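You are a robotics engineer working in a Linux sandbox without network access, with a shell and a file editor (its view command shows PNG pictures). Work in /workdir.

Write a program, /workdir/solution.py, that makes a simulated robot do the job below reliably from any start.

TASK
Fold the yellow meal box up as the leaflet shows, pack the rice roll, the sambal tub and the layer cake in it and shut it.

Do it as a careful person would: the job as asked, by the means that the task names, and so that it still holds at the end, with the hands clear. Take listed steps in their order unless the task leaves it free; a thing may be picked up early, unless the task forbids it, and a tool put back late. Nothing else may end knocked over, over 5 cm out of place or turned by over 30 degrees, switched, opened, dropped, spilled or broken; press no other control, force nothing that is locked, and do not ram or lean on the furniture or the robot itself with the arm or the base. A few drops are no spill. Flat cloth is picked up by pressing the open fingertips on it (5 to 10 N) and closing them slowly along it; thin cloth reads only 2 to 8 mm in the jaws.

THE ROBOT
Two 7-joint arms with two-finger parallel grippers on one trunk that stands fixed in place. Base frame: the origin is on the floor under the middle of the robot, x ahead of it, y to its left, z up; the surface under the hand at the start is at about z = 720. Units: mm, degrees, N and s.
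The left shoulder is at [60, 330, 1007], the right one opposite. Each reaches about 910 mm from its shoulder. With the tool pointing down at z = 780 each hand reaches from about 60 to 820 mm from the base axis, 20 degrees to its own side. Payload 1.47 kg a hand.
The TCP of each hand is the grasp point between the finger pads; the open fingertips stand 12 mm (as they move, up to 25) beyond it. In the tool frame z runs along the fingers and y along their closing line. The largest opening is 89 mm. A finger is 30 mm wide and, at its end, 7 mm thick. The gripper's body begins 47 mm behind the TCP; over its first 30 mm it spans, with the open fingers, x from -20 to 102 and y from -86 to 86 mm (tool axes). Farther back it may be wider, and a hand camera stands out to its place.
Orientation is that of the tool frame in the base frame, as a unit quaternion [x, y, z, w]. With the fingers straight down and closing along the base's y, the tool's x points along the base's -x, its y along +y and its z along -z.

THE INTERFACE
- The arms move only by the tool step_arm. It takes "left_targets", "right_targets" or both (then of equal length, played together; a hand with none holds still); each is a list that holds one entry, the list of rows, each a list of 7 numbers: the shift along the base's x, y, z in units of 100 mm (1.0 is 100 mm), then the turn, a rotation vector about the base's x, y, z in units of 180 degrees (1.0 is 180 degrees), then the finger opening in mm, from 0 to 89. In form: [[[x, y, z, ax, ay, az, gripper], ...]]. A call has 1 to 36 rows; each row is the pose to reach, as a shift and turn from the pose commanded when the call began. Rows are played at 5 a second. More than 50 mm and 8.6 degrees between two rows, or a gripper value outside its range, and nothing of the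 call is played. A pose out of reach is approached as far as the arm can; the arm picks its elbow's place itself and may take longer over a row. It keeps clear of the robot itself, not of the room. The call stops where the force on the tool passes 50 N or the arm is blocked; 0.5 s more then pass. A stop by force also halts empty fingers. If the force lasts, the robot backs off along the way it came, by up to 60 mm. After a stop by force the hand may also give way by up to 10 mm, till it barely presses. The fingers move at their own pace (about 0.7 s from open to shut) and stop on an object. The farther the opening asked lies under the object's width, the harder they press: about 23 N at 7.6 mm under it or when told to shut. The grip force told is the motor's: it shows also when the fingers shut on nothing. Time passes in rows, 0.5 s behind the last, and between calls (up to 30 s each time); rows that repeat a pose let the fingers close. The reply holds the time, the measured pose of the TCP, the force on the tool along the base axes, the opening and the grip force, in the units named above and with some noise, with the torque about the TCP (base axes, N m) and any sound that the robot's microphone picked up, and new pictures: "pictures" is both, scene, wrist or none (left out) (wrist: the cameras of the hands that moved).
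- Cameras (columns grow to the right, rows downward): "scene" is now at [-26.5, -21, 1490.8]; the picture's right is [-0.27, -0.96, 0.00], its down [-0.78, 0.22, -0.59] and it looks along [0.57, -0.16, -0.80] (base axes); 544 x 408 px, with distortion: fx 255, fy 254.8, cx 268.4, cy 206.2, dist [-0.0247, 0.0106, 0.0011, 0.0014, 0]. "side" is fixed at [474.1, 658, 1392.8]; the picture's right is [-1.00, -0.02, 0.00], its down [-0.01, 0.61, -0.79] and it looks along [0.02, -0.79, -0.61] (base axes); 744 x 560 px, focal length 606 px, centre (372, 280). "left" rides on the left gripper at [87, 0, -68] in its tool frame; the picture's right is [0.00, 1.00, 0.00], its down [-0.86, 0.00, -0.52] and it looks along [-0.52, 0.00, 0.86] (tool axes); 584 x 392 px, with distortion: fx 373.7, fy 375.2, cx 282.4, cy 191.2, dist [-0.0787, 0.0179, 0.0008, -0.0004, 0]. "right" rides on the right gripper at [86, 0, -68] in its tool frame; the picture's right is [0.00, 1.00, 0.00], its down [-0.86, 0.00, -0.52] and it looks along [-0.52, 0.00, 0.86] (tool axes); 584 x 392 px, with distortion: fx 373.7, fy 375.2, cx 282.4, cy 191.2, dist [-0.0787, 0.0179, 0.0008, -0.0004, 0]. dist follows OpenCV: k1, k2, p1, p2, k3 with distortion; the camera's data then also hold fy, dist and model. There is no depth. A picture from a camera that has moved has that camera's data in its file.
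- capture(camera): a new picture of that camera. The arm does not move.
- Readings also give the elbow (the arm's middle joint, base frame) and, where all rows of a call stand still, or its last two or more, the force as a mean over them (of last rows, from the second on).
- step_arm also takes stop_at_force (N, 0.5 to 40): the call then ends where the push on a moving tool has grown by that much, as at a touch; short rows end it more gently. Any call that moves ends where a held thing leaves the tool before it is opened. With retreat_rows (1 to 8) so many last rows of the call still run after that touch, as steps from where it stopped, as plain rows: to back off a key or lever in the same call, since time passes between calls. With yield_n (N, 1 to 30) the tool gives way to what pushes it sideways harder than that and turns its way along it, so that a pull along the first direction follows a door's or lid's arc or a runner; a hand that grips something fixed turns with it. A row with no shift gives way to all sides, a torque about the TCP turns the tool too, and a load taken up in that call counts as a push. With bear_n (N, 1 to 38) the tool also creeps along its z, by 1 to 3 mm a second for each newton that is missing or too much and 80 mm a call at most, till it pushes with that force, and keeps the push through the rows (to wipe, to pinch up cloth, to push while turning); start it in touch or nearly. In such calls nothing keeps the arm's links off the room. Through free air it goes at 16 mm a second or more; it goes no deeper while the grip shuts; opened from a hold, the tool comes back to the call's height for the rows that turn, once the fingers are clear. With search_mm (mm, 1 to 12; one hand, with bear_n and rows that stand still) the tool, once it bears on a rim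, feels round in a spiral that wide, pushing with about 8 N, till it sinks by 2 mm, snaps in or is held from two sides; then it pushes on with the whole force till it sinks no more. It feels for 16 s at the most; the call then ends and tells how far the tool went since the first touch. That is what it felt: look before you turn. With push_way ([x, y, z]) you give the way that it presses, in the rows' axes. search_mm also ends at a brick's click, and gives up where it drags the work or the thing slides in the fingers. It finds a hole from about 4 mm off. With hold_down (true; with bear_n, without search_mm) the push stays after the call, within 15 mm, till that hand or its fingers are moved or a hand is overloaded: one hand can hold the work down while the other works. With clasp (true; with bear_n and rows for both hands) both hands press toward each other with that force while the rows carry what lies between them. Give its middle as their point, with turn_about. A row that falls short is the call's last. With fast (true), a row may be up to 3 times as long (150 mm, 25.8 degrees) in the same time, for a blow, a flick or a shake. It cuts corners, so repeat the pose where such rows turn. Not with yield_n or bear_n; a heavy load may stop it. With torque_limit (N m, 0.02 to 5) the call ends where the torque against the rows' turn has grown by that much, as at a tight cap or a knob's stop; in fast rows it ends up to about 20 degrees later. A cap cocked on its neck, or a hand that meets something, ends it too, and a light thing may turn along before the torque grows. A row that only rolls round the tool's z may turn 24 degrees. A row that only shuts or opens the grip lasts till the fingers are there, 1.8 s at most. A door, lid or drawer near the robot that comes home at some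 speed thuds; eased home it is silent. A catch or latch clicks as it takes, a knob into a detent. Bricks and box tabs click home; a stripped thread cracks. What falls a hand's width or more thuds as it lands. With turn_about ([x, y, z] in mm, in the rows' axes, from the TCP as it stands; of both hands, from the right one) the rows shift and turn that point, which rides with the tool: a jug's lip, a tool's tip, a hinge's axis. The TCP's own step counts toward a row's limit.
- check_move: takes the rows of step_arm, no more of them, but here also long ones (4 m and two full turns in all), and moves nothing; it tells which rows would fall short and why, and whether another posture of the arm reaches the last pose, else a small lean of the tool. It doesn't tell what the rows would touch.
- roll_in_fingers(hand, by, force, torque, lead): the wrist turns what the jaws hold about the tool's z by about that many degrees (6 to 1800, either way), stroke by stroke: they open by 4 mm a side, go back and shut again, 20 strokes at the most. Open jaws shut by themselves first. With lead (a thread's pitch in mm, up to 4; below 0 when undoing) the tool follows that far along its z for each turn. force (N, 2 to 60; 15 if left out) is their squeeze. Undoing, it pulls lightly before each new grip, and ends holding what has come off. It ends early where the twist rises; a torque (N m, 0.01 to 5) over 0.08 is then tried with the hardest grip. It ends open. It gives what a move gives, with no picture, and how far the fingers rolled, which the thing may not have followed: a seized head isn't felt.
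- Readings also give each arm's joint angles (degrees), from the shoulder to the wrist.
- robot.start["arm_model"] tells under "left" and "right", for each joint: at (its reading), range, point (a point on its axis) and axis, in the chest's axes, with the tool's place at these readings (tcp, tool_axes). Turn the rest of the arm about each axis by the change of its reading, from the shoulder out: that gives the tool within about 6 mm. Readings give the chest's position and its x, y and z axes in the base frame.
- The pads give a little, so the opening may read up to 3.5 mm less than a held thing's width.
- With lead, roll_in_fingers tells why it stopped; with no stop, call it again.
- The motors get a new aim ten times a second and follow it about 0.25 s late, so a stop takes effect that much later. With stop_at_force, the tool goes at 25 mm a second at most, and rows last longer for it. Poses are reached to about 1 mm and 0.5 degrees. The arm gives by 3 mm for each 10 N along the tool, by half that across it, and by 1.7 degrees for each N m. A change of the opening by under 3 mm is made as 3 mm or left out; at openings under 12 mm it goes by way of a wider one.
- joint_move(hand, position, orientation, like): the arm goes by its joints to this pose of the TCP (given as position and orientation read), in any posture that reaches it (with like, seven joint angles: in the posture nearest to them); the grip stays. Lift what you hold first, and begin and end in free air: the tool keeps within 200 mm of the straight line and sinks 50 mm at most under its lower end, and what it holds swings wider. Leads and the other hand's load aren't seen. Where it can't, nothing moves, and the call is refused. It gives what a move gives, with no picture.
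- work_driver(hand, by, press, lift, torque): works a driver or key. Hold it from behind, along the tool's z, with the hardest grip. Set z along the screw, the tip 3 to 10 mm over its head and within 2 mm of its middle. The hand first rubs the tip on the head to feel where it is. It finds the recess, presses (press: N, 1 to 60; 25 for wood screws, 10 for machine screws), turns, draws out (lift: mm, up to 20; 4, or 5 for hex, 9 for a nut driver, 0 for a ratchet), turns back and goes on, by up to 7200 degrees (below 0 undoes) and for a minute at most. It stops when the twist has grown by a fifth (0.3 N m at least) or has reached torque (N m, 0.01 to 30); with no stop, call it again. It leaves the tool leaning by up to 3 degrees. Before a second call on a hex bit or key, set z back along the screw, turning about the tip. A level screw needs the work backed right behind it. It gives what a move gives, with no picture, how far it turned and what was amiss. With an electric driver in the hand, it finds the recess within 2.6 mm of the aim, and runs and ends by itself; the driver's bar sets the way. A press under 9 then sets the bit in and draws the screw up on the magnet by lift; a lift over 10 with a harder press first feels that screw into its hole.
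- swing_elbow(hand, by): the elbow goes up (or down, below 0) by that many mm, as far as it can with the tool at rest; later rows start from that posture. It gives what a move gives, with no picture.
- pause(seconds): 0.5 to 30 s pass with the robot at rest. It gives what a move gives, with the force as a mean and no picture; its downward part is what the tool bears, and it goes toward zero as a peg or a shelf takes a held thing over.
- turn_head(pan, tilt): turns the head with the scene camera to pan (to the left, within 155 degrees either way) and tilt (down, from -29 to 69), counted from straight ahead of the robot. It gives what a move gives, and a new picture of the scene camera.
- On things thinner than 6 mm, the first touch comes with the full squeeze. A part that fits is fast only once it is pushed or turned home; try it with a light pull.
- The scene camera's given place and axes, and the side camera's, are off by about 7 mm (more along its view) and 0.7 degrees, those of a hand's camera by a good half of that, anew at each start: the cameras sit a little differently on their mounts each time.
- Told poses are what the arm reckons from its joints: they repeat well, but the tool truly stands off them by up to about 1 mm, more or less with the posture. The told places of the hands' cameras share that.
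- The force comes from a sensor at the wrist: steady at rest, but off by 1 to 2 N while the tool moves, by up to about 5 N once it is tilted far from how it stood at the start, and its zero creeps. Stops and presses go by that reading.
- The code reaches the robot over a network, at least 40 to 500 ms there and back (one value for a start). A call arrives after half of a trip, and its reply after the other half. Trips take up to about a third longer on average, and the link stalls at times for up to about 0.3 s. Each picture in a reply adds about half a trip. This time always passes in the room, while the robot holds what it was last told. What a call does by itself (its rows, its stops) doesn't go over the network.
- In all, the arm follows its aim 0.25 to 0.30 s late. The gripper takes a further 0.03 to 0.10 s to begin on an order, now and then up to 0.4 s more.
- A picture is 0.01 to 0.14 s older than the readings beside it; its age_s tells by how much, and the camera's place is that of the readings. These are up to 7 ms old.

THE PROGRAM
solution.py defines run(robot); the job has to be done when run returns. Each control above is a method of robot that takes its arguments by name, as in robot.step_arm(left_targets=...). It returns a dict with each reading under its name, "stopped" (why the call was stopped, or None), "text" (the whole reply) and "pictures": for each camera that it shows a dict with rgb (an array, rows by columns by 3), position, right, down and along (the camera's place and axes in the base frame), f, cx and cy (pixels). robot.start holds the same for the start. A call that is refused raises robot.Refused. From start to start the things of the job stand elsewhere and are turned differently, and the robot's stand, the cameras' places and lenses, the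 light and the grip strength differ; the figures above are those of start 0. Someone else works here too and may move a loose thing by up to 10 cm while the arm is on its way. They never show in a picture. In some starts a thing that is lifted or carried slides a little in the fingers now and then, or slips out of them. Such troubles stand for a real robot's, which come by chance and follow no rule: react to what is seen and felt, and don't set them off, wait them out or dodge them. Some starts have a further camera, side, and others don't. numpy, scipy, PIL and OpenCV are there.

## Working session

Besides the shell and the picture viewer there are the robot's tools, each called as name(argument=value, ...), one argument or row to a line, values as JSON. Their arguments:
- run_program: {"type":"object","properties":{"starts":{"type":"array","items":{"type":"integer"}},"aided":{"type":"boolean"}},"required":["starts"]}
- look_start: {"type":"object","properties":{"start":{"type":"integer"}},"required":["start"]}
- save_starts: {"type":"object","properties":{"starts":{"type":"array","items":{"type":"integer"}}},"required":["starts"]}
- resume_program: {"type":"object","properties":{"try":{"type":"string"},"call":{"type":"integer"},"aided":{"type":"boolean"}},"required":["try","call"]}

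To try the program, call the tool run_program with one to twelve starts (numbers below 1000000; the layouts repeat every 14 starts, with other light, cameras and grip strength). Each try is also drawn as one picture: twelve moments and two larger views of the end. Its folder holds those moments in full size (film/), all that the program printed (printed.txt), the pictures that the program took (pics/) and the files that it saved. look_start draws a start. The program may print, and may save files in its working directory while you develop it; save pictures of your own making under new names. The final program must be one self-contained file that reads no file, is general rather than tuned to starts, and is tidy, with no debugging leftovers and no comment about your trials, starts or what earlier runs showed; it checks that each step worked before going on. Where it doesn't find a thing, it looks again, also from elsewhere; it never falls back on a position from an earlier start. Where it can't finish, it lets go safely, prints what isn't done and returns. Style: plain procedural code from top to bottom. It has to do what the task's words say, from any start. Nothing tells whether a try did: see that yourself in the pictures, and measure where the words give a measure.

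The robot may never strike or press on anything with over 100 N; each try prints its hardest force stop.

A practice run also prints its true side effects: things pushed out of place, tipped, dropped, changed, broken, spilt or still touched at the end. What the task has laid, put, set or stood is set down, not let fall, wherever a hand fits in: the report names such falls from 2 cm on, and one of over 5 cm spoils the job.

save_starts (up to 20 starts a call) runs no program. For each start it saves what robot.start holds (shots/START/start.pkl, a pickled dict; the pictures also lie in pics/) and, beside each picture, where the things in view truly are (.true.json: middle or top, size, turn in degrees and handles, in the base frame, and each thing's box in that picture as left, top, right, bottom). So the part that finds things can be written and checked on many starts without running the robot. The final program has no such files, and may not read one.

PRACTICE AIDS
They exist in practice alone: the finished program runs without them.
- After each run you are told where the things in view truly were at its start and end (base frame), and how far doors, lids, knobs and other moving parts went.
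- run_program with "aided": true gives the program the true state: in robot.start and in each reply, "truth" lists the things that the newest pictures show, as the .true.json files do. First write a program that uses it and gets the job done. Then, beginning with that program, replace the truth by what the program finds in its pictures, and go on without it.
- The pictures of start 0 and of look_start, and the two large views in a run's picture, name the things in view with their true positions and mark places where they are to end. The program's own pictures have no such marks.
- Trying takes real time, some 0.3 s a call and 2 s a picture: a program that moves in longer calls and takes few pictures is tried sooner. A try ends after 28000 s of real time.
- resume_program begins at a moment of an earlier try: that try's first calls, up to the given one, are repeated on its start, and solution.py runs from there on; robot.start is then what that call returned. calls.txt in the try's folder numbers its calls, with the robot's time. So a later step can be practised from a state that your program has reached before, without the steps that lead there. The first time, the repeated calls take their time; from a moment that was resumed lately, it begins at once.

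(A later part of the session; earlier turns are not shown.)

run_program(
  starts=[133,134,135,136,137,138,139],
)

```text
start 133: the program ran to its end; ended at 965 s after 468 calls; force stops 0; side effects: none; picture: runs/096_start133/film.png
truly, at the start (base frame, mm): yellow meal box middle [483.0, -101.0, 721.0], turned 15.0 degrees; rice roll middle [452.0, -549.0, 738.0], turned 146.0 degrees; yellow meal box inside top [482.0, -100.0, 723.0], turned 15.0 degrees; sambal tub middle [495.0, -487.0, 738.0], turned 146.0 degrees; layer cake middle [537.0, -425.0, 738.0], turned 146.0 degrees; yellow meal box back wall middle [456.0, 1.0, 721.0], turned to -0.0 degrees (shut 90.0, open 0.0); yellow meal box left back ear middle [340.0, -32.0, 721.0], turned to 0.0 degrees (shut 90.0, open 0.0); yellow meal box left side middle [366.0, -132.0, 721.0], turned to 0.0 degrees (shut 90.0, open 0.0); yellow meal box right back ear middle [574.0, 28.0, 721.0], turned to 0.0 degrees (shut 90.0, open 0.0); yellow meal box right side middle [600.0, -71.0, 721.0], turned to -0.0 degrees (shut 90.0, open 0.0); yellow meal box lid middle [431.0, 98.0, 721.0], turned to -0.0 degrees (shut 90.0, open 0.0); yellow meal box front wall middle [509.0, -204.0, 721.0], turned to -0.0 degrees (shut 90.0, open 0.0); yellow meal box left lid wing middle [325.0, 74.0, 721.0], turned to 0.0 degrees (shut 90.0, open 0.0); yellow meal box left front ear middle [392.0, -231.0, 721.0], turned to -0.0 degrees (shut 90.0, open 0.0); yellow meal box wall top middle [518.0, -235.0, 721.0], turned to 0.0 degrees (shut 90.0, open 0.0); yellow meal box right lid wing middle [536.0, 129.0, 721.0], turned to 0.0 degrees (shut 90.0, open 0.0)
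truly, at the end (base frame, mm): yellow meal box middle [506.0, -61.0, 721.0], turned -15.0 degrees; rice roll middle [475.0, -58.0, 737.0], turned 75.0 degrees; yellow meal box inside top [507.0, -59.0, 723.0], turned -15.0 degrees; sambal tub middle [548.0, -34.0, 737.0], turned 12.0 degrees; layer cake middle [532.0, -96.0, 737.0], turned 75.0 degrees; yellow meal box wall top middle [487.0, -132.0, 780.0], turned to 88.2 degrees (shut 90.0, open 0.0); yellow meal box lid middle [508.0, -54.0, 778.0], turned to 93.3 degrees (shut 90.0, open 0.0); yellow meal box lid flap middle [489.0, -124.0, 752.0], turned to 86.6 degrees (shut 90.0, open 0.0); yellow meal box inner wall middle [488.0, -129.0, 751.0], turned to 91.1 degrees (shut 90.0, open 0.0); yellow meal box front wall middle [487.0, -135.0, 751.0], turned to 89.5 degrees (shut 90.0, open 0.0); yellow meal box right front ear middle [547.0, -148.0, 750.0], turned to 89.6 degrees (shut 90.0, open 0.0); yellow meal box left front ear middle [428.0, -116.0, 750.0], turned to 89.6 degrees (shut 90.0, open 0.0); yellow meal box right lid wing middle [589.0, -79.0, 756.0], turned to 97.1 degrees (shut 90.0, open 0.0); yellow meal box left lid wing middle [425.0, -35.0, 756.0], turned to 94.3 degrees (shut 90.0, open 0.0); yellow meal box right side middle [594.0, -84.0, 751.0], turned to 91.1 degrees (shut 90.0, open 0.0); yellow meal box left side middle [418.0, -38.0, 751.0], turned to 90.4 degrees (shut 90.0, open 0.0)
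truly, parts that move: yellow meal box back wall turns from 90 (shut) to 0 (open) degrees: -0 at the start, -0.3 to 90.5 on the way, 88 at the end; yellow meal box left back ear turns from 90 (shut) to 0 (open) degrees: 0 at the start, -50.2 to 157 on the way, 90.7 at the end; yellow meal box left side turns from 90 (shut) to 0 (open) degrees: 0 at the start, 0 to 152.5 on the way, 90.4 at the end; yellow meal box right back ear turns from 90 (shut) to 0 (open) degrees: 0 at the start, -64.1 to 156.7 on the way, 90.8 at the end; yellow meal box right side turns from 90 (shut) to 0 (open) degrees: -0 at the start, -0 to 156.7 on the way, 91.1 at the end; yellow meal box lid turns from 90 (shut) to 0 (open) degrees: -0 at the start, -1 to 93.3 on the way, 93.3 at the end; yellow meal box front wall turns from 90 (shut) to 0 (open) degrees: -0 at the start, -0 to 90.4 on the way, 89.5 at the end; yellow meal box left lid wing turns from 90 (shut) to 0 (open) degrees: 0 at the start, 0 to 161.3 on the way, 94.3 at the end
The box is folded, packed and shut.

start 134: the program ran to its end; ended at 943 s after 473 calls; force stops 0; side effects: none; picture: runs/096_start134/film.png
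truly, at the start (base frame, mm): yellow meal box middle [483.0, -181.0, 721.0], turned 38.0 degrees; rice roll middle [411.0, -526.0, 738.0], turned 99.0 degrees; yellow meal box inside top [482.0, -180.0, 723.0], turned 38.0 degrees; sambal tub middle [485.0, -514.0, 738.0], turned 99.0 degrees; layer cake middle [559.0, -501.0, 738.0], turned 99.0 degrees; yellow meal box back wall middle [419.0, -97.0, 721.0], turned to -0.0 degrees (shut 90.0, open 0.0); yellow meal box right back ear middle [516.0, -26.0, 721.0], turned to 0.0 degrees (shut 90.0, open 0.0); yellow meal box lid middle [357.0, -18.0, 721.0], turned to -0.0 degrees (shut 90.0, open 0.0); yellow meal box right side middle [579.0, -107.0, 721.0], turned to -0.0 degrees (shut 90.0, open 0.0); yellow meal box right lid wing middle [441.0, 52.0, 721.0], turned to 0.0 degrees (shut 90.0, open 0.0); yellow meal box left back ear middle [325.0, -174.0, 721.0], turned to 0.0 degrees (shut 90.0, open 0.0); yellow meal box left side middle [388.0, -255.0, 721.0], turned to 0.0 degrees (shut 90.0, open 0.0); yellow meal box left lid wing middle [269.0, -82.0, 721.0], turned to 0.0 degrees (shut 90.0, open 0.0); yellow meal box front wall middle [548.0, -265.0, 721.0], turned to -0.0 degrees (shut 90.0, open 0.0); serving tray middle [485.0, -514.0, 725.0], turned 99.0 degrees; yellow meal box lid flap middle [298.0, 58.0, 721.0], turned to 0.0 degrees (shut 90.0, open 0.0)
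truly, at the end (base frame, mm): yellow meal box middle [505.0, -59.0, 721.0], turned -14.0 degrees; rice roll middle [473.0, -55.0, 737.0], turned -104.0 degrees; yellow meal box inside top [505.0, -58.0, 723.0], turned -14.0 degrees; sambal tub middle [545.0, -34.0, 737.0], turned 26.0 degrees; layer cake middle [530.0, -94.0, 737.0], turned -104.0 degrees; yellow meal box wall top middle [487.0, -131.0, 780.0], turned to 88.5 degrees (shut 90.0, open 0.0); yellow meal box lid middle [506.0, -53.0, 778.0], turned to 93.3 degrees (shut 90.0, open 0.0); yellow meal box lid flap middle [489.0, -123.0, 752.0], turned to 86.6 degrees (shut 90.0, open 0.0); yellow meal box inner wall middle [488.0, -127.0, 751.0], turned to 90.8 degrees (shut 90.0, open 0.0); yellow meal box front wall middle [486.0, -134.0, 751.0], turned to 89.5 degrees (shut 90.0, open 0.0); yellow meal box left front ear middle [427.0, -115.0, 750.0], turned to 89.6 degrees (shut 90.0, open 0.0); yellow meal box right front ear middle [546.0, -145.0, 750.0], turned to 89.6 degrees (shut 90.0, open 0.0); yellow meal box right lid wing middle [587.0, -76.0, 756.0], turned to 97.0 degrees (shut 90.0, open 0.0); yellow meal box left lid wing middle [423.0, -35.0, 756.0], turned to 94.8 degrees (shut 90.0, open 0.0); yellow meal box right side middle [593.0, -81.0, 751.0], turned to 91.2 degrees (shut 90.0, open 0.0); yellow meal box left side middle [416.0, -37.0, 751.0], turned to 90.7 degrees (shut 90.0, open 0.0)
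truly, parts that move: yellow meal box back wall turns from 90 (shut) to 0 (open) degrees: -0 at the start, -0.3 to 90.5 on the way, 88 at the end; yellow meal box right back ear turns from 90 (shut) to 0 (open) degrees: 0 at the start, -68 to 157.5 on the way, 91 at the end; yellow meal box lid turns from 90 (shut) to 0 (open) degrees: -0 at the start, -0.9 to 93.3 on the way, 93.3 at the end; yellow meal box right side turns from 90 (shut) to 0 (open) degrees: -0 at the start, -0 to 157.8 on the way, 91.2 at the end; yellow meal box right lid wing turns from 90 (shut) to 0 (open) degrees: 0 at the start, 0 to 165 on the way, 97 at the end; yellow meal box left back ear turns from 90 (shut) to 0 (open) degrees: 0 at the start, -51.2 to 156.3 on the way, 90.8 at the end; yellow meal box left side turns from 90 (shut) to 0 (open) degrees: 0 at the start, 0 to 152.8 on the way, 90.7 at the end; yellow meal box left lid wing turns from 90 (shut) to 0 (open) degrees: 0 at the start, 0 to 161.8 on the way, 94.8 at the end
The box is folded, packed and shut.

start 135: the program ran to its end; ended at 964 s after 458 calls; force stops 0; side effects: none; picture: runs/096_start135/film.png
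truly, at the start (base frame, mm): yellow meal box middle [620.0, 26.0, 721.0], turned -22.0 degrees; rice roll middle [662.0, -292.0, 738.0], turned -7.0 degrees; yellow meal box inside top [621.0, 28.0, 723.0], turned -22.0 degrees; sambal tub middle [653.0, -367.0, 738.0], turned -7.0 degrees; layer cake middle [644.0, -441.0, 738.0], turned -7.0 degrees; yellow meal box left front ear middle [470.0, -24.0, 721.0], turned to -0.0 degrees (shut 90.0, open 0.0); yellow meal box left side middle [508.0, 71.0, 721.0], turned to -0.0 degrees (shut 90.0, open 0.0); yellow meal box inner wall middle [557.0, -132.0, 721.0], turned to -0.0 degrees (shut 90.0, open 0.0); serving tray middle [653.0, -367.0, 725.0], turned -7.0 degrees; yellow meal box front wall middle [581.0, -72.0, 721.0], turned to -0.0 degrees (shut 90.0, open 0.0); yellow meal box left back ear middle [546.0, 166.0, 721.0], turned to 0.0 degrees (shut 90.0, open 0.0); yellow meal box wall top middle [569.0, -102.0, 721.0], turned to -0.0 degrees (shut 90.0, open 0.0); yellow meal box back wall middle [660.0, 125.0, 721.0], turned to -0.0 degrees (shut 90.0, open 0.0); yellow meal box right front ear middle [694.0, -114.0, 721.0], turned to -0.0 degrees (shut 90.0, open 0.0); yellow meal box left lid wing middle [597.0, 261.0, 721.0], turned to 0.0 degrees (shut 90.0, open 0.0); yellow meal box right side middle [732.0, -18.0, 721.0], turned to -0.0 degrees (shut 90.0, open 0.0)
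truly, at the end (base frame, mm): yellow meal box middle [504.0, -57.0, 721.0], turned -13.0 degrees; rice roll middle [473.0, -53.0, 737.0], turned -103.0 degrees; yellow meal box inside top [504.0, -55.0, 723.0], turned -13.0 degrees; sambal tub middle [545.0, -30.0, 737.0], turned -155.0 degrees; layer cake middle [532.0, -90.0, 737.0], turned -103.0 degrees; yellow meal box wall top middle [487.0, -129.0, 780.0], turned to 88.3 degrees (shut 90.0, open 0.0); yellow meal box lid middle [506.0, -50.0, 778.0], turned to 93.5 degrees (shut 90.0, open 0.0); yellow meal box lid flap middle [489.0, -121.0, 751.0], turned to 86.4 degrees (shut 90.0, open 0.0); yellow meal box inner wall middle [488.0, -125.0, 751.0], turned to 91.0 degrees (shut 90.0, open 0.0); yellow meal box front wall middle [486.0, -132.0, 751.0], turned to 89.5 degrees (shut 90.0, open 0.0); yellow meal box right front ear middle [547.0, -143.0, 750.0], turned to 89.6 degrees (shut 90.0, open 0.0); yellow meal box left front ear middle [427.0, -114.0, 750.0], turned to 89.6 degrees (shut 90.0, open 0.0); yellow meal box right lid wing middle [587.0, -73.0, 756.0], turned to 97.2 degrees (shut 90.0, open 0.0); yellow meal box left lid wing middle [422.0, -33.0, 755.0], turned to 94.4 degrees (shut 90.0, open 0.0); yellow meal box right side middle [592.0, -78.0, 751.0], turned to 91.3 degrees (shut 90.0, open 0.0); yellow meal box left side middle [416.0, -36.0, 751.0], turned to 91.3 degrees (shut 90.0, open 0.0)
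truly, parts that move: yellow meal box left front ear turns from 90 (shut) to 0 (open) degrees: -0 at the start, -53.6 to 157.5 on the way, 89.6 at the end; yellow meal box left side turns from 90 (shut) to 0 (open) degrees: -0 at the start, -0 to 153.4 on the way, 91.3 at the end; yellow meal box inner wall turns from 90 (shut) to 0 (open) degrees: -0 at the start, -0 to 109.3 on the way, 91 at the end; yellow meal box front wall turns from 90 (shut) to 0 (open) degrees: -0 at the start, -0 to 90.5 on the way, 89.5 at the end; yellow meal box left back ear turns from 90 (shut) to 0 (open) degrees: 0 at the start, -53.6 to 156.6 on the way, 91.1 at the end; yellow meal box wall top turns from 90 (shut) to 0 (open) degrees: -0 at the start, -0 to 97.6 on the way, 88.3 at the end; yellow meal box back wall turns from 90 (shut) to 0 (open) degrees: -0 at the start, -0.5 to 90.5 on the way, 88 at the end; yellow meal box right front ear turns from 90 (shut) to 0 (open) degrees: -0 at the start, -64.6 to 156.7 on the way, 89.6 at the end
The box is folded, packed and shut.

start 136: the program ran to its end; ended at 963 s after 450 calls; force stops 0; side effects: none; picture: runs/096_start136/film.png
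truly, at the start (base frame, mm): yellow meal box middle [584.0, -13.0, 721.0], turned -7.0 degrees; rice roll middle [645.0, -272.0, 738.0], turned 3.0 degrees; yellow meal box inside top [585.0, -11.0, 723.0], turned -7.0 degrees; sambal tub middle [650.0, -347.0, 738.0], turned 3.0 degrees; layer cake middle [654.0, -422.0, 738.0], turned 3.0 degrees; yellow meal box left back ear middle [478.0, 104.0, 721.0], turned to 0.0 degrees (shut 90.0, open 0.0); yellow meal box back wall middle [598.0, 92.0, 721.0], turned to -0.0 degrees (shut 90.0, open 0.0); yellow meal box left side middle [465.0, 2.0, 721.0], turned to -0.0 degrees (shut 90.0, open 0.0); yellow meal box left lid wing middle [502.0, 209.0, 721.0], turned to 0.0 degrees (shut 90.0, open 0.0); yellow meal box lid middle [610.0, 192.0, 721.0], turned to 0.0 degrees (shut 90.0, open 0.0); yellow meal box right back ear middle [717.0, 74.0, 721.0], turned to 0.0 degrees (shut 90.0, open 0.0); yellow meal box left front ear middle [452.0, -100.0, 721.0], turned to -0.0 degrees (shut 90.0, open 0.0); yellow meal box right lid wing middle [719.0, 182.0, 721.0], turned to 0.0 degrees (shut 90.0, open 0.0); yellow meal box lid flap middle [622.0, 287.0, 721.0], turned to 0.0 degrees (shut 90.0, open 0.0); yellow meal box right side middle [704.0, -28.0, 721.0], turned to -0.0 degrees (shut 90.0, open 0.0); yellow meal box front wall middle [571.0, -118.0, 721.0], turned to -0.0 degrees (shut 90.0, open 0.0)
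truly, at the end (base frame, mm): yellow meal box middle [507.0, -58.0, 721.0], turned -14.0 degrees; rice roll middle [477.0, -51.0, 737.0], turned -104.0 degrees; yellow meal box inside top [507.0, -56.0, 723.0], turned -14.0 degrees; sambal tub middle [549.0, -30.0, 737.0], turned -58.0 degrees; layer cake middle [533.0, -92.0, 737.0], turned -105.0 degrees; yellow meal box wall top middle [489.0, -129.0, 780.0], turned to 88.0 degrees (shut 90.0, open 0.0); yellow meal box lid middle [509.0, -51.0, 778.0], turned to 92.9 degrees (shut 90.0, open 0.0); yellow meal box lid flap middle [491.0, -121.0, 753.0], turned to 86.9 degrees (shut 90.0, open 0.0); yellow meal box inner wall middle [489.0, -125.0, 751.0], turned to 91.3 degrees (shut 90.0, open 0.0); yellow meal box front wall middle [488.0, -132.0, 751.0], turned to 89.5 degrees (shut 90.0, open 0.0); yellow meal box right front ear middle [548.0, -144.0, 750.0], turned to 89.6 degrees (shut 90.0, open 0.0); yellow meal box left front ear middle [429.0, -114.0, 750.0], turned to 89.6 degrees (shut 90.0, open 0.0); yellow meal box right lid wing middle [589.0, -75.0, 756.0], turned to 97.2 degrees (shut 90.0, open 0.0); yellow meal box left lid wing middle [425.0, -33.0, 756.0], turned to 94.5 degrees (shut 90.0, open 0.0); yellow meal box right side middle [595.0, -81.0, 751.0], turned to 91.3 degrees (shut 90.0, open 0.0); yellow meal box left side middle [419.0, -35.0, 751.0], turned to 91.2 degrees (shut 90.0, open 0.0)
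truly, parts that move: yellow meal box left back ear turns from 90 (shut) to 0 (open) degrees: 0 at the start, -52.8 to 157.2 on the way, 91 at the end; yellow meal box back wall turns from 90 (shut) to 0 (open) degrees: -0 at the start, -0.4 to 90.5 on the way, 87.9 at the end; yellow meal box left side turns from 90 (shut) to 0 (open) degrees: -0 at the start, -0 to 153.2 on the way, 91.2 at the end; yellow meal box left lid wing turns from 90 (shut) to 0 (open) degrees: 0 at the start, 0 to 160.8 on the way, 94.5 at the end; yellow meal box lid turns from 90 (shut) to 0 (open) degrees: 0 at the start, -1 to 92.9 on the way, 92.9 at the end; yellow meal box right back ear turns from 90 (shut) to 0 (open) degrees: 0 at the start, -64.1 to 157 on the way, 90.8 at the end; yellow meal box left front ear turns from 90 (shut) to 0 (open) degrees: -0 at the start, -52.8 to 157.9 on the way, 89.6 at the end; yellow meal box right lid wing turns from 90 (shut) to 0 (open) degrees: 0 at the start, 0 to 165.2 on the way, 97.2 at the end
The box is folded, packed and shut.

start 137: the program ran to its end; ended at 1135 s after 487 calls; force stops 0; side effects: none; picture: runs/096_start137/film.png
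truly, at the start (base frame, mm): yellow meal box middle [642.0, -92.0, 721.0], turned 33.0 degrees; rice roll middle [668.0, -381.0, 738.0], turned -80.0 degrees; yellow meal box inside top [641.0, -90.0, 723.0], turned 33.0 degrees; sambal tub middle [594.0, -395.0, 738.0], turned -80.0 degrees; layer cake middle [521.0, -408.0, 738.0], turned -80.0 degrees; yellow meal box left lid wing middle [436.0, 24.0, 721.0], turned to 0.0 degrees (shut 90.0, open 0.0); yellow meal box lid middle [529.0, 81.0, 721.0], turned to -0.0 degrees (shut 90.0, open 0.0); yellow meal box lid flap middle [476.0, 161.0, 721.0], turned to 0.0 degrees (shut 90.0, open 0.0); yellow meal box left back ear middle [485.0, -72.0, 721.0], turned to 0.0 degrees (shut 90.0, open 0.0); yellow meal box back wall middle [584.0, -3.0, 721.0], turned to -0.0 degrees (shut 90.0, open 0.0); yellow meal box right lid wing middle [618.0, 144.0, 721.0], turned to 0.0 degrees (shut 90.0, open 0.0); yellow meal box left side middle [541.0, -158.0, 721.0], turned to 0.0 degrees (shut 90.0, open 0.0); yellow meal box right back ear middle [686.0, 60.0, 721.0], turned to 0.0 degrees (shut 90.0, open 0.0); serving tray middle [594.0, -395.0, 725.0], turned -80.0 degrees; yellow meal box right side middle [743.0, -25.0, 721.0], turned to -0.0 degrees (shut 90.0, open 0.0); yellow meal box left front ear middle [598.0, -243.0, 721.0], turned to -0.0 degrees (shut 90.0, open 0.0)
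truly, at the end (base frame, mm): yellow meal box middle [503.0, -58.0, 721.0], turned -13.0 degrees; rice roll middle [472.0, -56.0, 737.0], turned 77.0 degrees; yellow meal box inside top [504.0, -57.0, 723.0], turned -13.0 degrees; sambal tub middle [544.0, -32.0, 737.0], turned -152.0 degrees; layer cake middle [529.0, -96.0, 737.0], turned 77.0 degrees; yellow meal box wall top middle [486.0, -130.0, 780.0], turned to 89.0 degrees (shut 90.0, open 0.0); yellow meal box lid middle [505.0, -52.0, 777.0], turned to 94.0 degrees (shut 90.0, open 0.0); yellow meal box inner wall middle [487.0, -126.0, 751.0], turned to 90.3 degrees (shut 90.0, open 0.0); yellow meal box lid flap middle [488.0, -122.0, 750.0], turned to 85.9 degrees (shut 90.0, open 0.0); yellow meal box front wall middle [485.0, -133.0, 751.0], turned to 89.5 degrees (shut 90.0, open 0.0); yellow meal box right front ear middle [546.0, -144.0, 750.0], turned to 89.6 degrees (shut 90.0, open 0.0); yellow meal box left front ear middle [426.0, -116.0, 750.0], turned to 89.6 degrees (shut 90.0, open 0.0); yellow meal box right lid wing middle [586.0, -74.0, 755.0], turned to 97.4 degrees (shut 90.0, open 0.0); yellow meal box left lid wing middle [421.0, -34.0, 755.0], turned to 94.9 degrees (shut 90.0, open 0.0); yellow meal box right side middle [592.0, -79.0, 751.0], turned to 91.3 degrees (shut 90.0, open 0.0); yellow meal box left side middle [415.0, -37.0, 751.0], turned to 91.2 degrees (shut 90.0, open 0.0)
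truly, parts that move: yellow meal box left lid wing turns from 90 (shut) to 0 (open) degrees: 0 at the start, 0 to 160.9 on the way, 94.9 at the end; yellow meal box lid turns from 90 (shut) to 0 (open) degrees: -0 at the start, -0.9 to 94 on the way, 94 at the end; yellow meal box lid flap turns from 90 (shut) to 0 (open) degrees: 0 at the start, 0 to 111.1 on the way, 85.9 at the end; yellow meal box left back ear turns from 90 (shut) to 0 (open) degrees: 0 at the start, -55.3 to 156.4 on the way, 91.3 at the end; yellow meal box back wall turns from 90 (shut) to 0 (open) degrees: -0 at the start, -0.2 to 90.5 on the way, 88 at the end; yellow meal box right lid wing turns from 90 (shut) to 0 (open) degrees: 0 at the start, 0 to 165 on the way, 97.4 at the end; yellow meal box left side turns from 90 (shut) to 0 (open) degrees: 0 at the start, -0.1 to 153.9 on the way, 91.2 at the end; yellow meal box right back ear turns from 90 (shut) to 0 (open) degrees: 0 at the start, -68 to 156.5 on the way, 91.2 at the end
Taking the layer cake: it slipped out of the fingers
The box is folded, packed and shut.

start 138: the program ran to its end; ended at 918 s after 457 calls; force stops 0; side effects: none; picture: runs/096_start138/film.png
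truly, at the start (base frame, mm): yellow meal box middle [522.0, -188.0, 721.0], turned 8.0 degrees; rice roll middle [475.0, -584.0, 738.0], turned 100.0 degrees; yellow meal box inside top [522.0, -186.0, 723.0], turned 8.0 degrees; sambal tub middle [549.0, -570.0, 738.0], turned 100.0 degrees; layer cake middle [623.0, -557.0, 738.0], turned 100.0 degrees; yellow meal box lid middle [494.0, 16.0, 721.0], turned to 0.0 degrees (shut 90.0, open 0.0); yellow meal box back wall middle [507.0, -83.0, 721.0], turned to -0.0 degrees (shut 90.0, open 0.0); yellow meal box left lid wing middle [385.0, 4.0, 721.0], turned to 0.0 degrees (shut 90.0, open 0.0); yellow meal box left back ear middle [388.0, -103.0, 721.0], turned to 0.0 degrees (shut 90.0, open 0.0); yellow meal box lid flap middle [480.0, 111.0, 721.0], turned to 0.0 degrees (shut 90.0, open 0.0); yellow meal box right lid wing middle [601.0, 34.0, 721.0], turned to 0.0 degrees (shut 90.0, open 0.0); yellow meal box right back ear middle [627.0, -70.0, 721.0], turned to 0.0 degrees (shut 90.0, open 0.0); yellow meal box left side middle [402.0, -205.0, 721.0], turned to -0.0 degrees (shut 90.0, open 0.0); yellow meal box right side middle [641.0, -172.0, 721.0], turned to -0.0 degrees (shut 90.0, open 0.0); yellow meal box front wall middle [536.0, -293.0, 721.0], turned to -0.0 degrees (shut 90.0, open 0.0); yellow meal box left front ear middle [417.0, -306.0, 721.0], turned to -0.0 degrees (shut 90.0, open 0.0)
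truly, at the end (base frame, mm): yellow meal box middle [507.0, -59.0, 721.0], turned -14.0 degrees; rice roll middle [476.0, -52.0, 737.0], turned -104.0 degrees; yellow meal box inside top [507.0, -58.0, 723.0], turned -14.0 degrees; sambal tub middle [548.0, -33.0, 737.0], turned 27.0 degrees; layer cake middle [533.0, -91.0, 737.0], turned -104.0 degrees; yellow meal box wall top middle [489.0, -131.0, 780.0], turned to 87.7 degrees (shut 90.0, open 0.0); yellow meal box lid middle [509.0, -53.0, 778.0], turned to 93.3 degrees (shut 90.0, open 0.0); yellow meal box lid flap middle [491.0, -123.0, 752.0], turned to 86.6 degrees (shut 90.0, open 0.0); yellow meal box inner wall middle [490.0, -127.0, 751.0], turned to 91.6 degrees (shut 90.0, open 0.0); yellow meal box front wall middle [488.0, -134.0, 751.0], turned to 89.5 degrees (shut 90.0, open 0.0); yellow meal box left front ear middle [429.0, -116.0, 750.0], turned to 89.6 degrees (shut 90.0, open 0.0); yellow meal box right front ear middle [548.0, -146.0, 750.0], turned to 89.6 degrees (shut 90.0, open 0.0); yellow meal box right lid wing middle [590.0, -76.0, 756.0], turned to 97.1 degrees (shut 90.0, open 0.0); yellow meal box left lid wing middle [425.0, -34.0, 756.0], turned to 94.4 degrees (shut 90.0, open 0.0); yellow meal box left side middle [419.0, -37.0, 751.0], turned to 91.2 degrees (shut 90.0, open 0.0); yellow meal box right side middle [595.0, -82.0, 751.0], turned to 91.3 degrees (shut 90.0, open 0.0)
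truly, parts that move: yellow meal box lid turns from 90 (shut) to 0 (open) degrees: 0 at the start, -1 to 93.3 on the way, 93.3 at the end; yellow meal box back wall turns from 90 (shut) to 0 (open) degrees: -0 at the start, -0.4 to 90.5 on the way, 87.9 at the end; yellow meal box left lid wing turns from 90 (shut) to 0 (open) degrees: 0 at the start, 0 to 160.9 on the way, 94.4 at the end; yellow meal box left back ear turns from 90 (shut) to 0 (open) degrees: 0 at the start, -55 to 156.8 on the way, 90.6 at the end; yellow meal box lid flap turns from 90 (shut) to 0 (open) degrees: 0 at the start, 0 to 111.2 on the way, 86.6 at the end; yellow meal box right lid wing turns from 90 (shut) to 0 (open) degrees: 0 at the start, 0 to 165.2 on the way, 97.1 at the end; yellow meal box right back ear turns from 90 (shut) to 0 (open) degrees: 0 at the start, -68 to 156.4 on the way, 90.2 at the end; yellow meal box left side turns from 90 (shut) to 0 (open) degrees: -0 at the start, -0 to 153.9 on the way, 91.2 at the end
The box is folded, packed and shut.

start 139: the program ran to its end; ended at 956 s after 454 calls; force stops 0; side effects: none; picture: runs/096_start139/film.png
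truly, at the start (base frame, mm): yellow meal box middle [466.0, -213.0, 721.0], turned 12.0 degrees; rice roll middle [574.0, -623.0, 738.0], turned -95.0 degrees; yellow meal box inside top [466.0, -211.0, 723.0], turned 12.0 degrees; sambal tub middle [499.0, -616.0, 738.0], turned -95.0 degrees; layer cake middle [424.0, -610.0, 738.0], turned -95.0 degrees; yellow meal box lid middle [425.0, -11.0, 721.0], turned to -0.0 degrees (shut 90.0, open 0.0); yellow meal box right lid wing middle [531.0, 14.0, 721.0], turned to 0.0 degrees (shut 90.0, open 0.0); yellow meal box back wall middle [445.0, -109.0, 721.0], turned to -0.0 degrees (shut 90.0, open 0.0); yellow meal box left front ear middle [369.0, -337.0, 721.0], turned to -0.0 degrees (shut 90.0, open 0.0); yellow meal box lid flap middle [406.0, 83.0, 721.0], turned to -0.0 degrees (shut 90.0, open 0.0); yellow meal box right back ear middle [564.0, -88.0, 721.0], turned to 0.0 degrees (shut 90.0, open 0.0); yellow meal box left lid wing middle [317.0, -29.0, 721.0], turned to 0.0 degrees (shut 90.0, open 0.0); yellow meal box inner wall middle [500.0, -379.0, 721.0], turned to -0.0 degrees (shut 90.0, open 0.0); yellow meal box left back ear middle [328.0, -136.0, 721.0], turned to 0.0 degrees (shut 90.0, open 0.0); yellow meal box wall top middle [494.0, -348.0, 721.0], turned to -0.0 degrees (shut 90.0, open 0.0); yellow meal box front wall middle [487.0, -316.0, 721.0], turned to -0.0 degrees (shut 90.0, open 0.0)
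truly, at the end (base frame, mm): yellow meal box middle [504.0, -90.0, 721.0], turned -14.0 degrees; rice roll middle [472.0, -82.0, 737.0], turned 76.0 degrees; yellow meal box inside top [505.0, -89.0, 723.0], turned -14.0 degrees; sambal tub middle [544.0, -65.0, 737.0], turned -154.0 degrees; layer cake middle [530.0, -123.0, 737.0], turned 76.0 degrees; yellow meal box wall top middle [487.0, -162.0, 780.0], turned to 88.8 degrees (shut 90.0, open 0.0); yellow meal box lid middle [506.0, -84.0, 778.0], turned to 93.0 degrees (shut 90.0, open 0.0); yellow meal box lid flap middle [489.0, -154.0, 753.0], turned to 86.9 degrees (shut 90.0, open 0.0); yellow meal box inner wall middle [488.0, -158.0, 751.0], turned to 90.5 degrees (shut 90.0, open 0.0); yellow meal box front wall middle [486.0, -165.0, 751.0], turned to 89.5 degrees (shut 90.0, open 0.0); yellow meal box right front ear middle [546.0, -176.0, 750.0], turned to 89.6 degrees (shut 90.0, open 0.0); yellow meal box left front ear middle [427.0, -147.0, 750.0], turned to 89.6 degrees (shut 90.0, open 0.0); yellow meal box right lid wing middle [587.0, -107.0, 756.0], turned to 97.0 degrees (shut 90.0, open 0.0); yellow meal box left lid wing middle [422.0, -66.0, 756.0], turned to 93.7 degrees (shut 90.0, open 0.0); yellow meal box right side middle [593.0, -112.0, 751.0], turned to 91.3 degrees (shut 90.0, open 0.0); yellow meal box left side middle [416.0, -68.0, 751.0], turned to 90.3 degrees (shut 90.0, open 0.0)
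truly, parts that move: yellow meal box lid turns from 90 (shut) to 0 (open) degrees: -0 at the start, -0.9 to 93 on the way, 93 at the end; yellow meal box right lid wing turns from 90 (shut) to 0 (open) degrees: 0 at the start, 0 to 165 on the way, 97 at the end; yellow meal box back wall turns from 90 (shut) to 0 (open) degrees: -0 at the start, -0.6 to 90.5 on the way, 87.9 at the end; yellow meal box left front ear turns from 90 (shut) to 0 (open) degrees: -0 at the start, -46.7 to 157.5 on the way, 89.6 at the end; yellow meal box lid flap turns from 90 (shut) to 0 (open) degrees: -0 at the start, -0 to 112.5 on the way, 86.9 at the end; yellow meal box right back ear turns from 90 (shut) to 0 (open) degrees: 0 at the start, -68 to 156.3 on the way, 90.3 at the end; yellow meal box left lid wing turns from 90 (shut) to 0 (open) degrees: 0 at the start, 0 to 159.7 on the way, 93.7 at the end; yellow meal box inner wall turns from 90 (shut) to 0 (open) degrees: -0 at the start, -0 to 108.2 on the way, 90.5 at the end
The box is folded, packed and shut.
```

```bash
cd /workdir
cmp solution.py dev/final_v2.py && echo same; cat runs/096_start137/printed.txt; grep -n -i -E "left the|slip|thud|stopped" runs/096_start137/calls.txt | cut -c1-260 | head; echo; wc -l runs/096_start137/calls.txt; sed -n 405,440p runs/096_start137/calls.txt | cut -c1-170; ls runs/096_start137/pics | tail -25
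python3 - <<'E'
from PIL import Image, ImageDraw
import glob
rs=sorted(glob.glob('runs/095_*')+glob.glob('runs/096_*'))
W,H=380,255
im=Image.new('RGB',(W*4,H*4))
for i,r in enumerate(rs):
    f=sorted(p for p in glob.glob(r+'/pics/*right*.png'))[-1]
    t=Image.open(f).convert('RGB').resize((W,H)); ImageDraw.Draw(t).text((4,4),r[-3:],fill=(255,255,255)); im.paste(t,(i%4*W,i//4*H))
im.save('pics/ends_v2.png')
E
```

```text
same
Taking the layer cake: it slipped out of the fingers
The box is folded, packed and shut.

487 runs/096_start137/calls.txt
405 965.6 s swing_elbow
406 967.4 s step_arm
407 968.8 s step_arm
408 971.0 s step_arm
409 973.1 s step_arm
410 973.6 s capture
411 975.3 s step_arm
412 977.0 s step_arm
413 983.3 s step_arm
414 983.7 s capture
415 986.3 s step_arm
416 986.7 s capture
417 988.5 s step_arm
418 989.8 s step_arm
419 990.2 s capture
420 992.9 s step_arm
421 994.2 s step_arm
422 995.6 s step_arm
423 997.0 s step_arm
424 998.4 s pause
425 1000.9 s step_arm
426 1003.6 s step_arm
427 1005.7 s step_arm
428 1011.4 s step_arm
429 1011.7 s capture
430 1018.8 s step_arm
431 1019.2 s capture
432 1022.4 s step_arm
433 1022.8 s capture
434 1024.7 s step_arm
435 1025.8 s step_arm
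436 1026.3 s capture
437 1029.0 s step_arm
438 1030.4 s step_arm
439 1031.8 s step_arm
440 1033.2 s step_arm
455_left.png
463_right.json
463_right.png
467_right.json
467_right.png
469_right.json
469_right.png
472_right.json
472_right.png
482_right.json
482_right.png
485_right.json
485_right.png
487_right.json
487_right.png
490_right.json
490_right.png
499_left.json
499_left.png
505_right.json
505_right.png
510_right.json
510_right.png
542_right.json
542_right.png
```

View /workdir/pics/ends_v2.png

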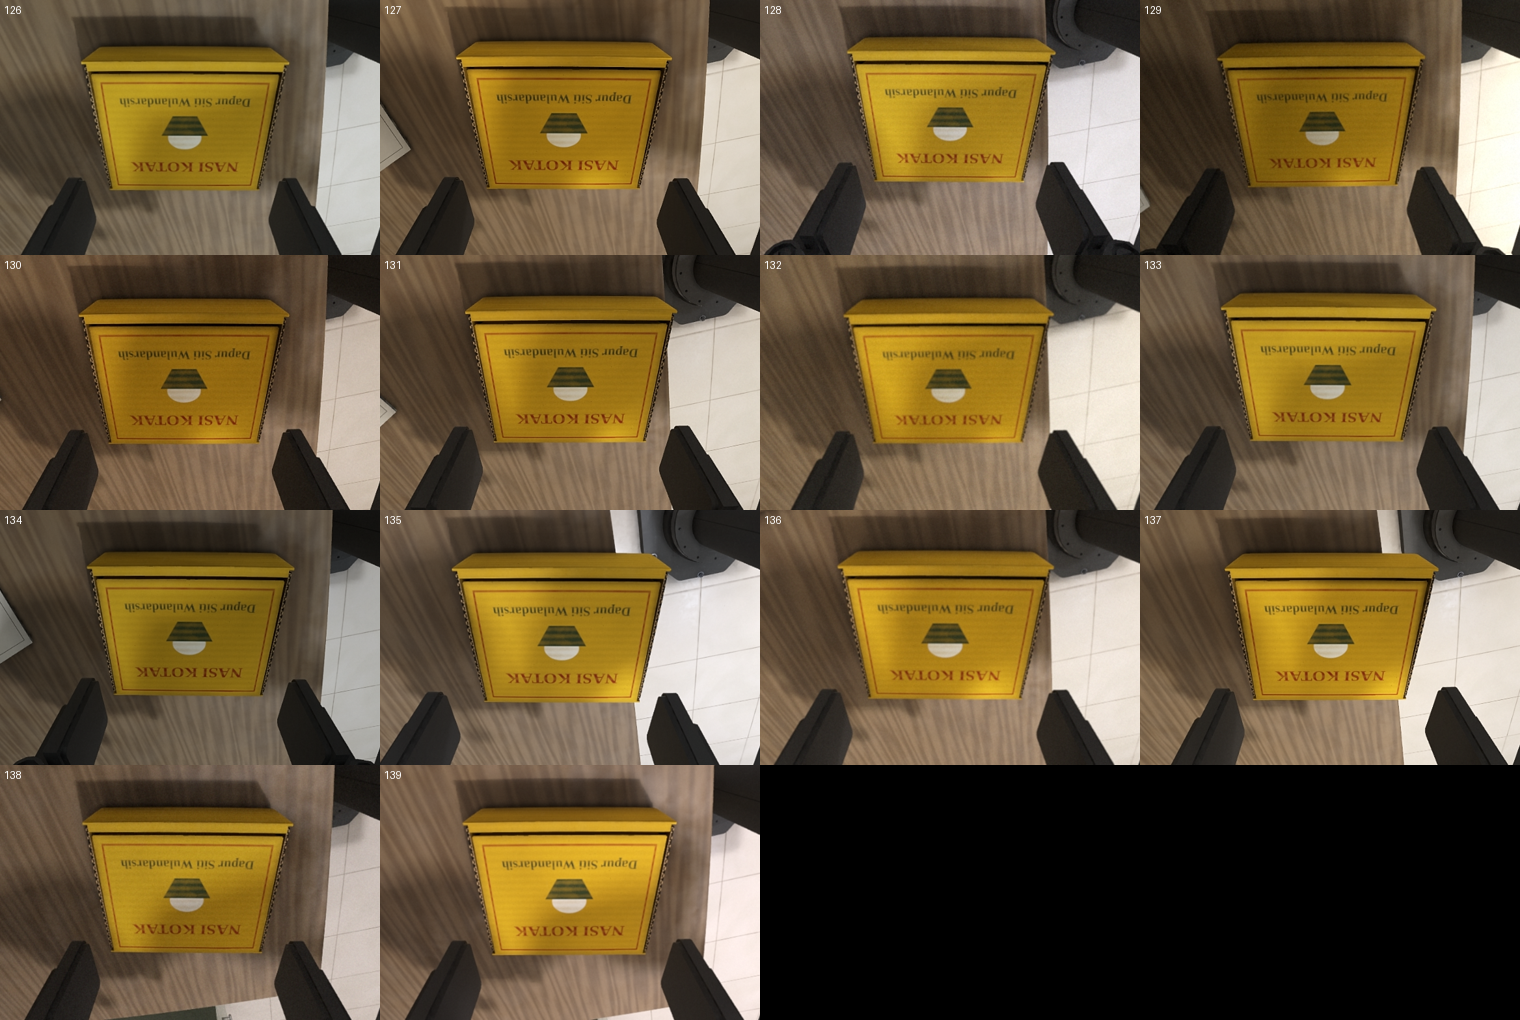

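```bash
cd /workdir; python3 - <<'E'
from PIL import Image, ImageDraw
r='runs/096_start137/pics/'
fs=['469_right','472_right','482_right','485_right','487_right','505_right']
W,H=500,336
im=Image.new('RGB',(W*3,H*2))
for i,f in enumerate(fs):
    t=Image.open(r+f+'.png').convert('RGB').resize((W,H)); ImageDraw.Draw(t).text((4,4),f,fill=(255,255,255)); im.paste(t,(i%3*W,i//3*H))
im.save('pics/slip137.png')
E
grep -n -i -E "start [0-9]|run [0-9]|trial|debug|truth|open\(|pickle|TODO" solution.py; python3 - <<'E'
import ast
src=open('/workdir/solution.py').read(); t=ast.parse(src)
names=[n.id for n in ast.walk(t) if isinstance(n,ast.Name) and isinstance(n.ctx,ast.Load)]
defs=[n.name for n in t.body if isinstance(n,(ast.FunctionDef,ast.ClassDef))]+[x.id for n in t.body if isinstance(n,ast.Assign) for tg in n.targets for x in ast.walk(tg) if isinstance(x,ast.Name)]
print('unused:',[d for d in defs if d not in names])
E
```

```text
458:            trials = [{**guess, key: guess[key] + by * steps[key]} for key in steps for by in (-share, share)]
459:            merits = list(map(merit, trials))
462:            best, guess = max(merits), trials[np.argmax(merits)]
540:    def misses(trial):
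541:        frames, gaps = panel_frames(trial), []
543:            eye = eye_of(view, trial)
615:        def merit(trial):
616:            met, due = edge_count(views, trial, 2.5, list(moved)[index + 1:])
617:            return met - 0.4 * (due - met) + area(trial) / 150 - abs(trial[name] - moved[name]) / 20
625:    def support(trial):
626:        met, due = edge_count(views, trial, 3)
unused: ['run']
```

View /workdir/pics/slip137.png

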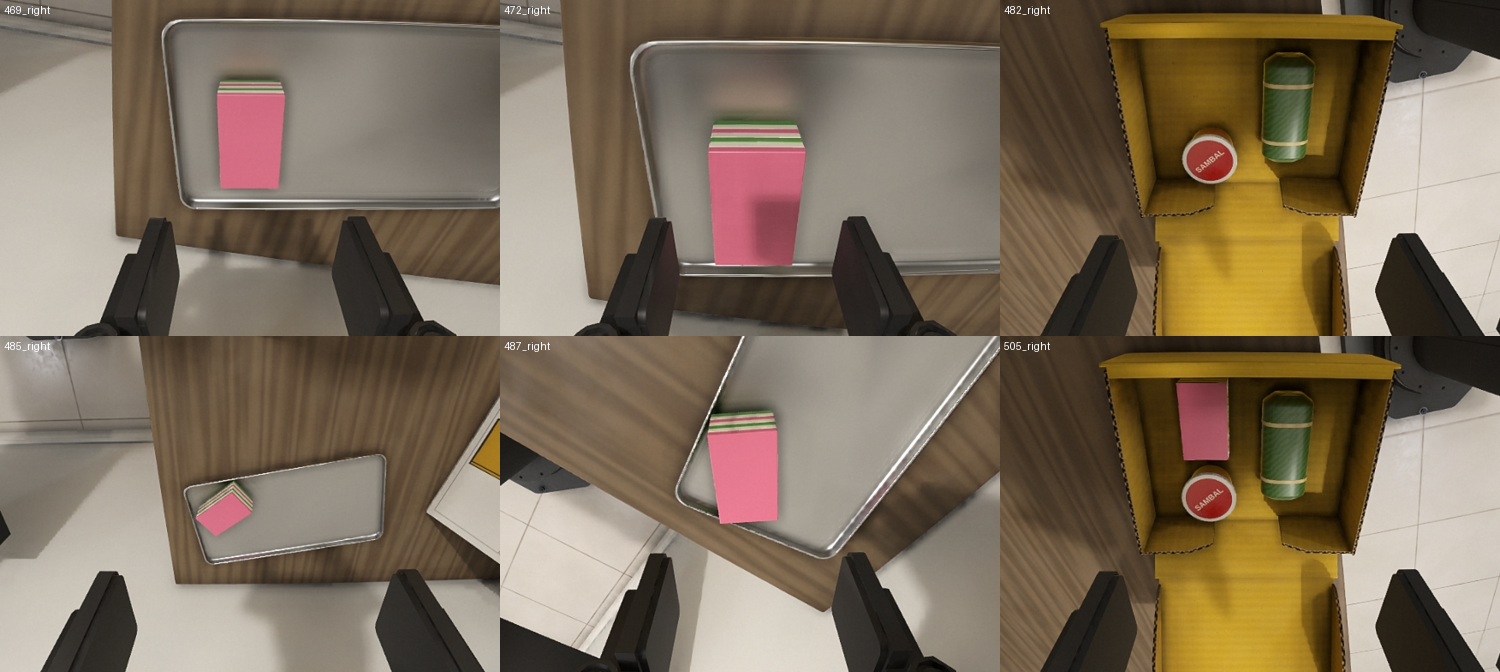

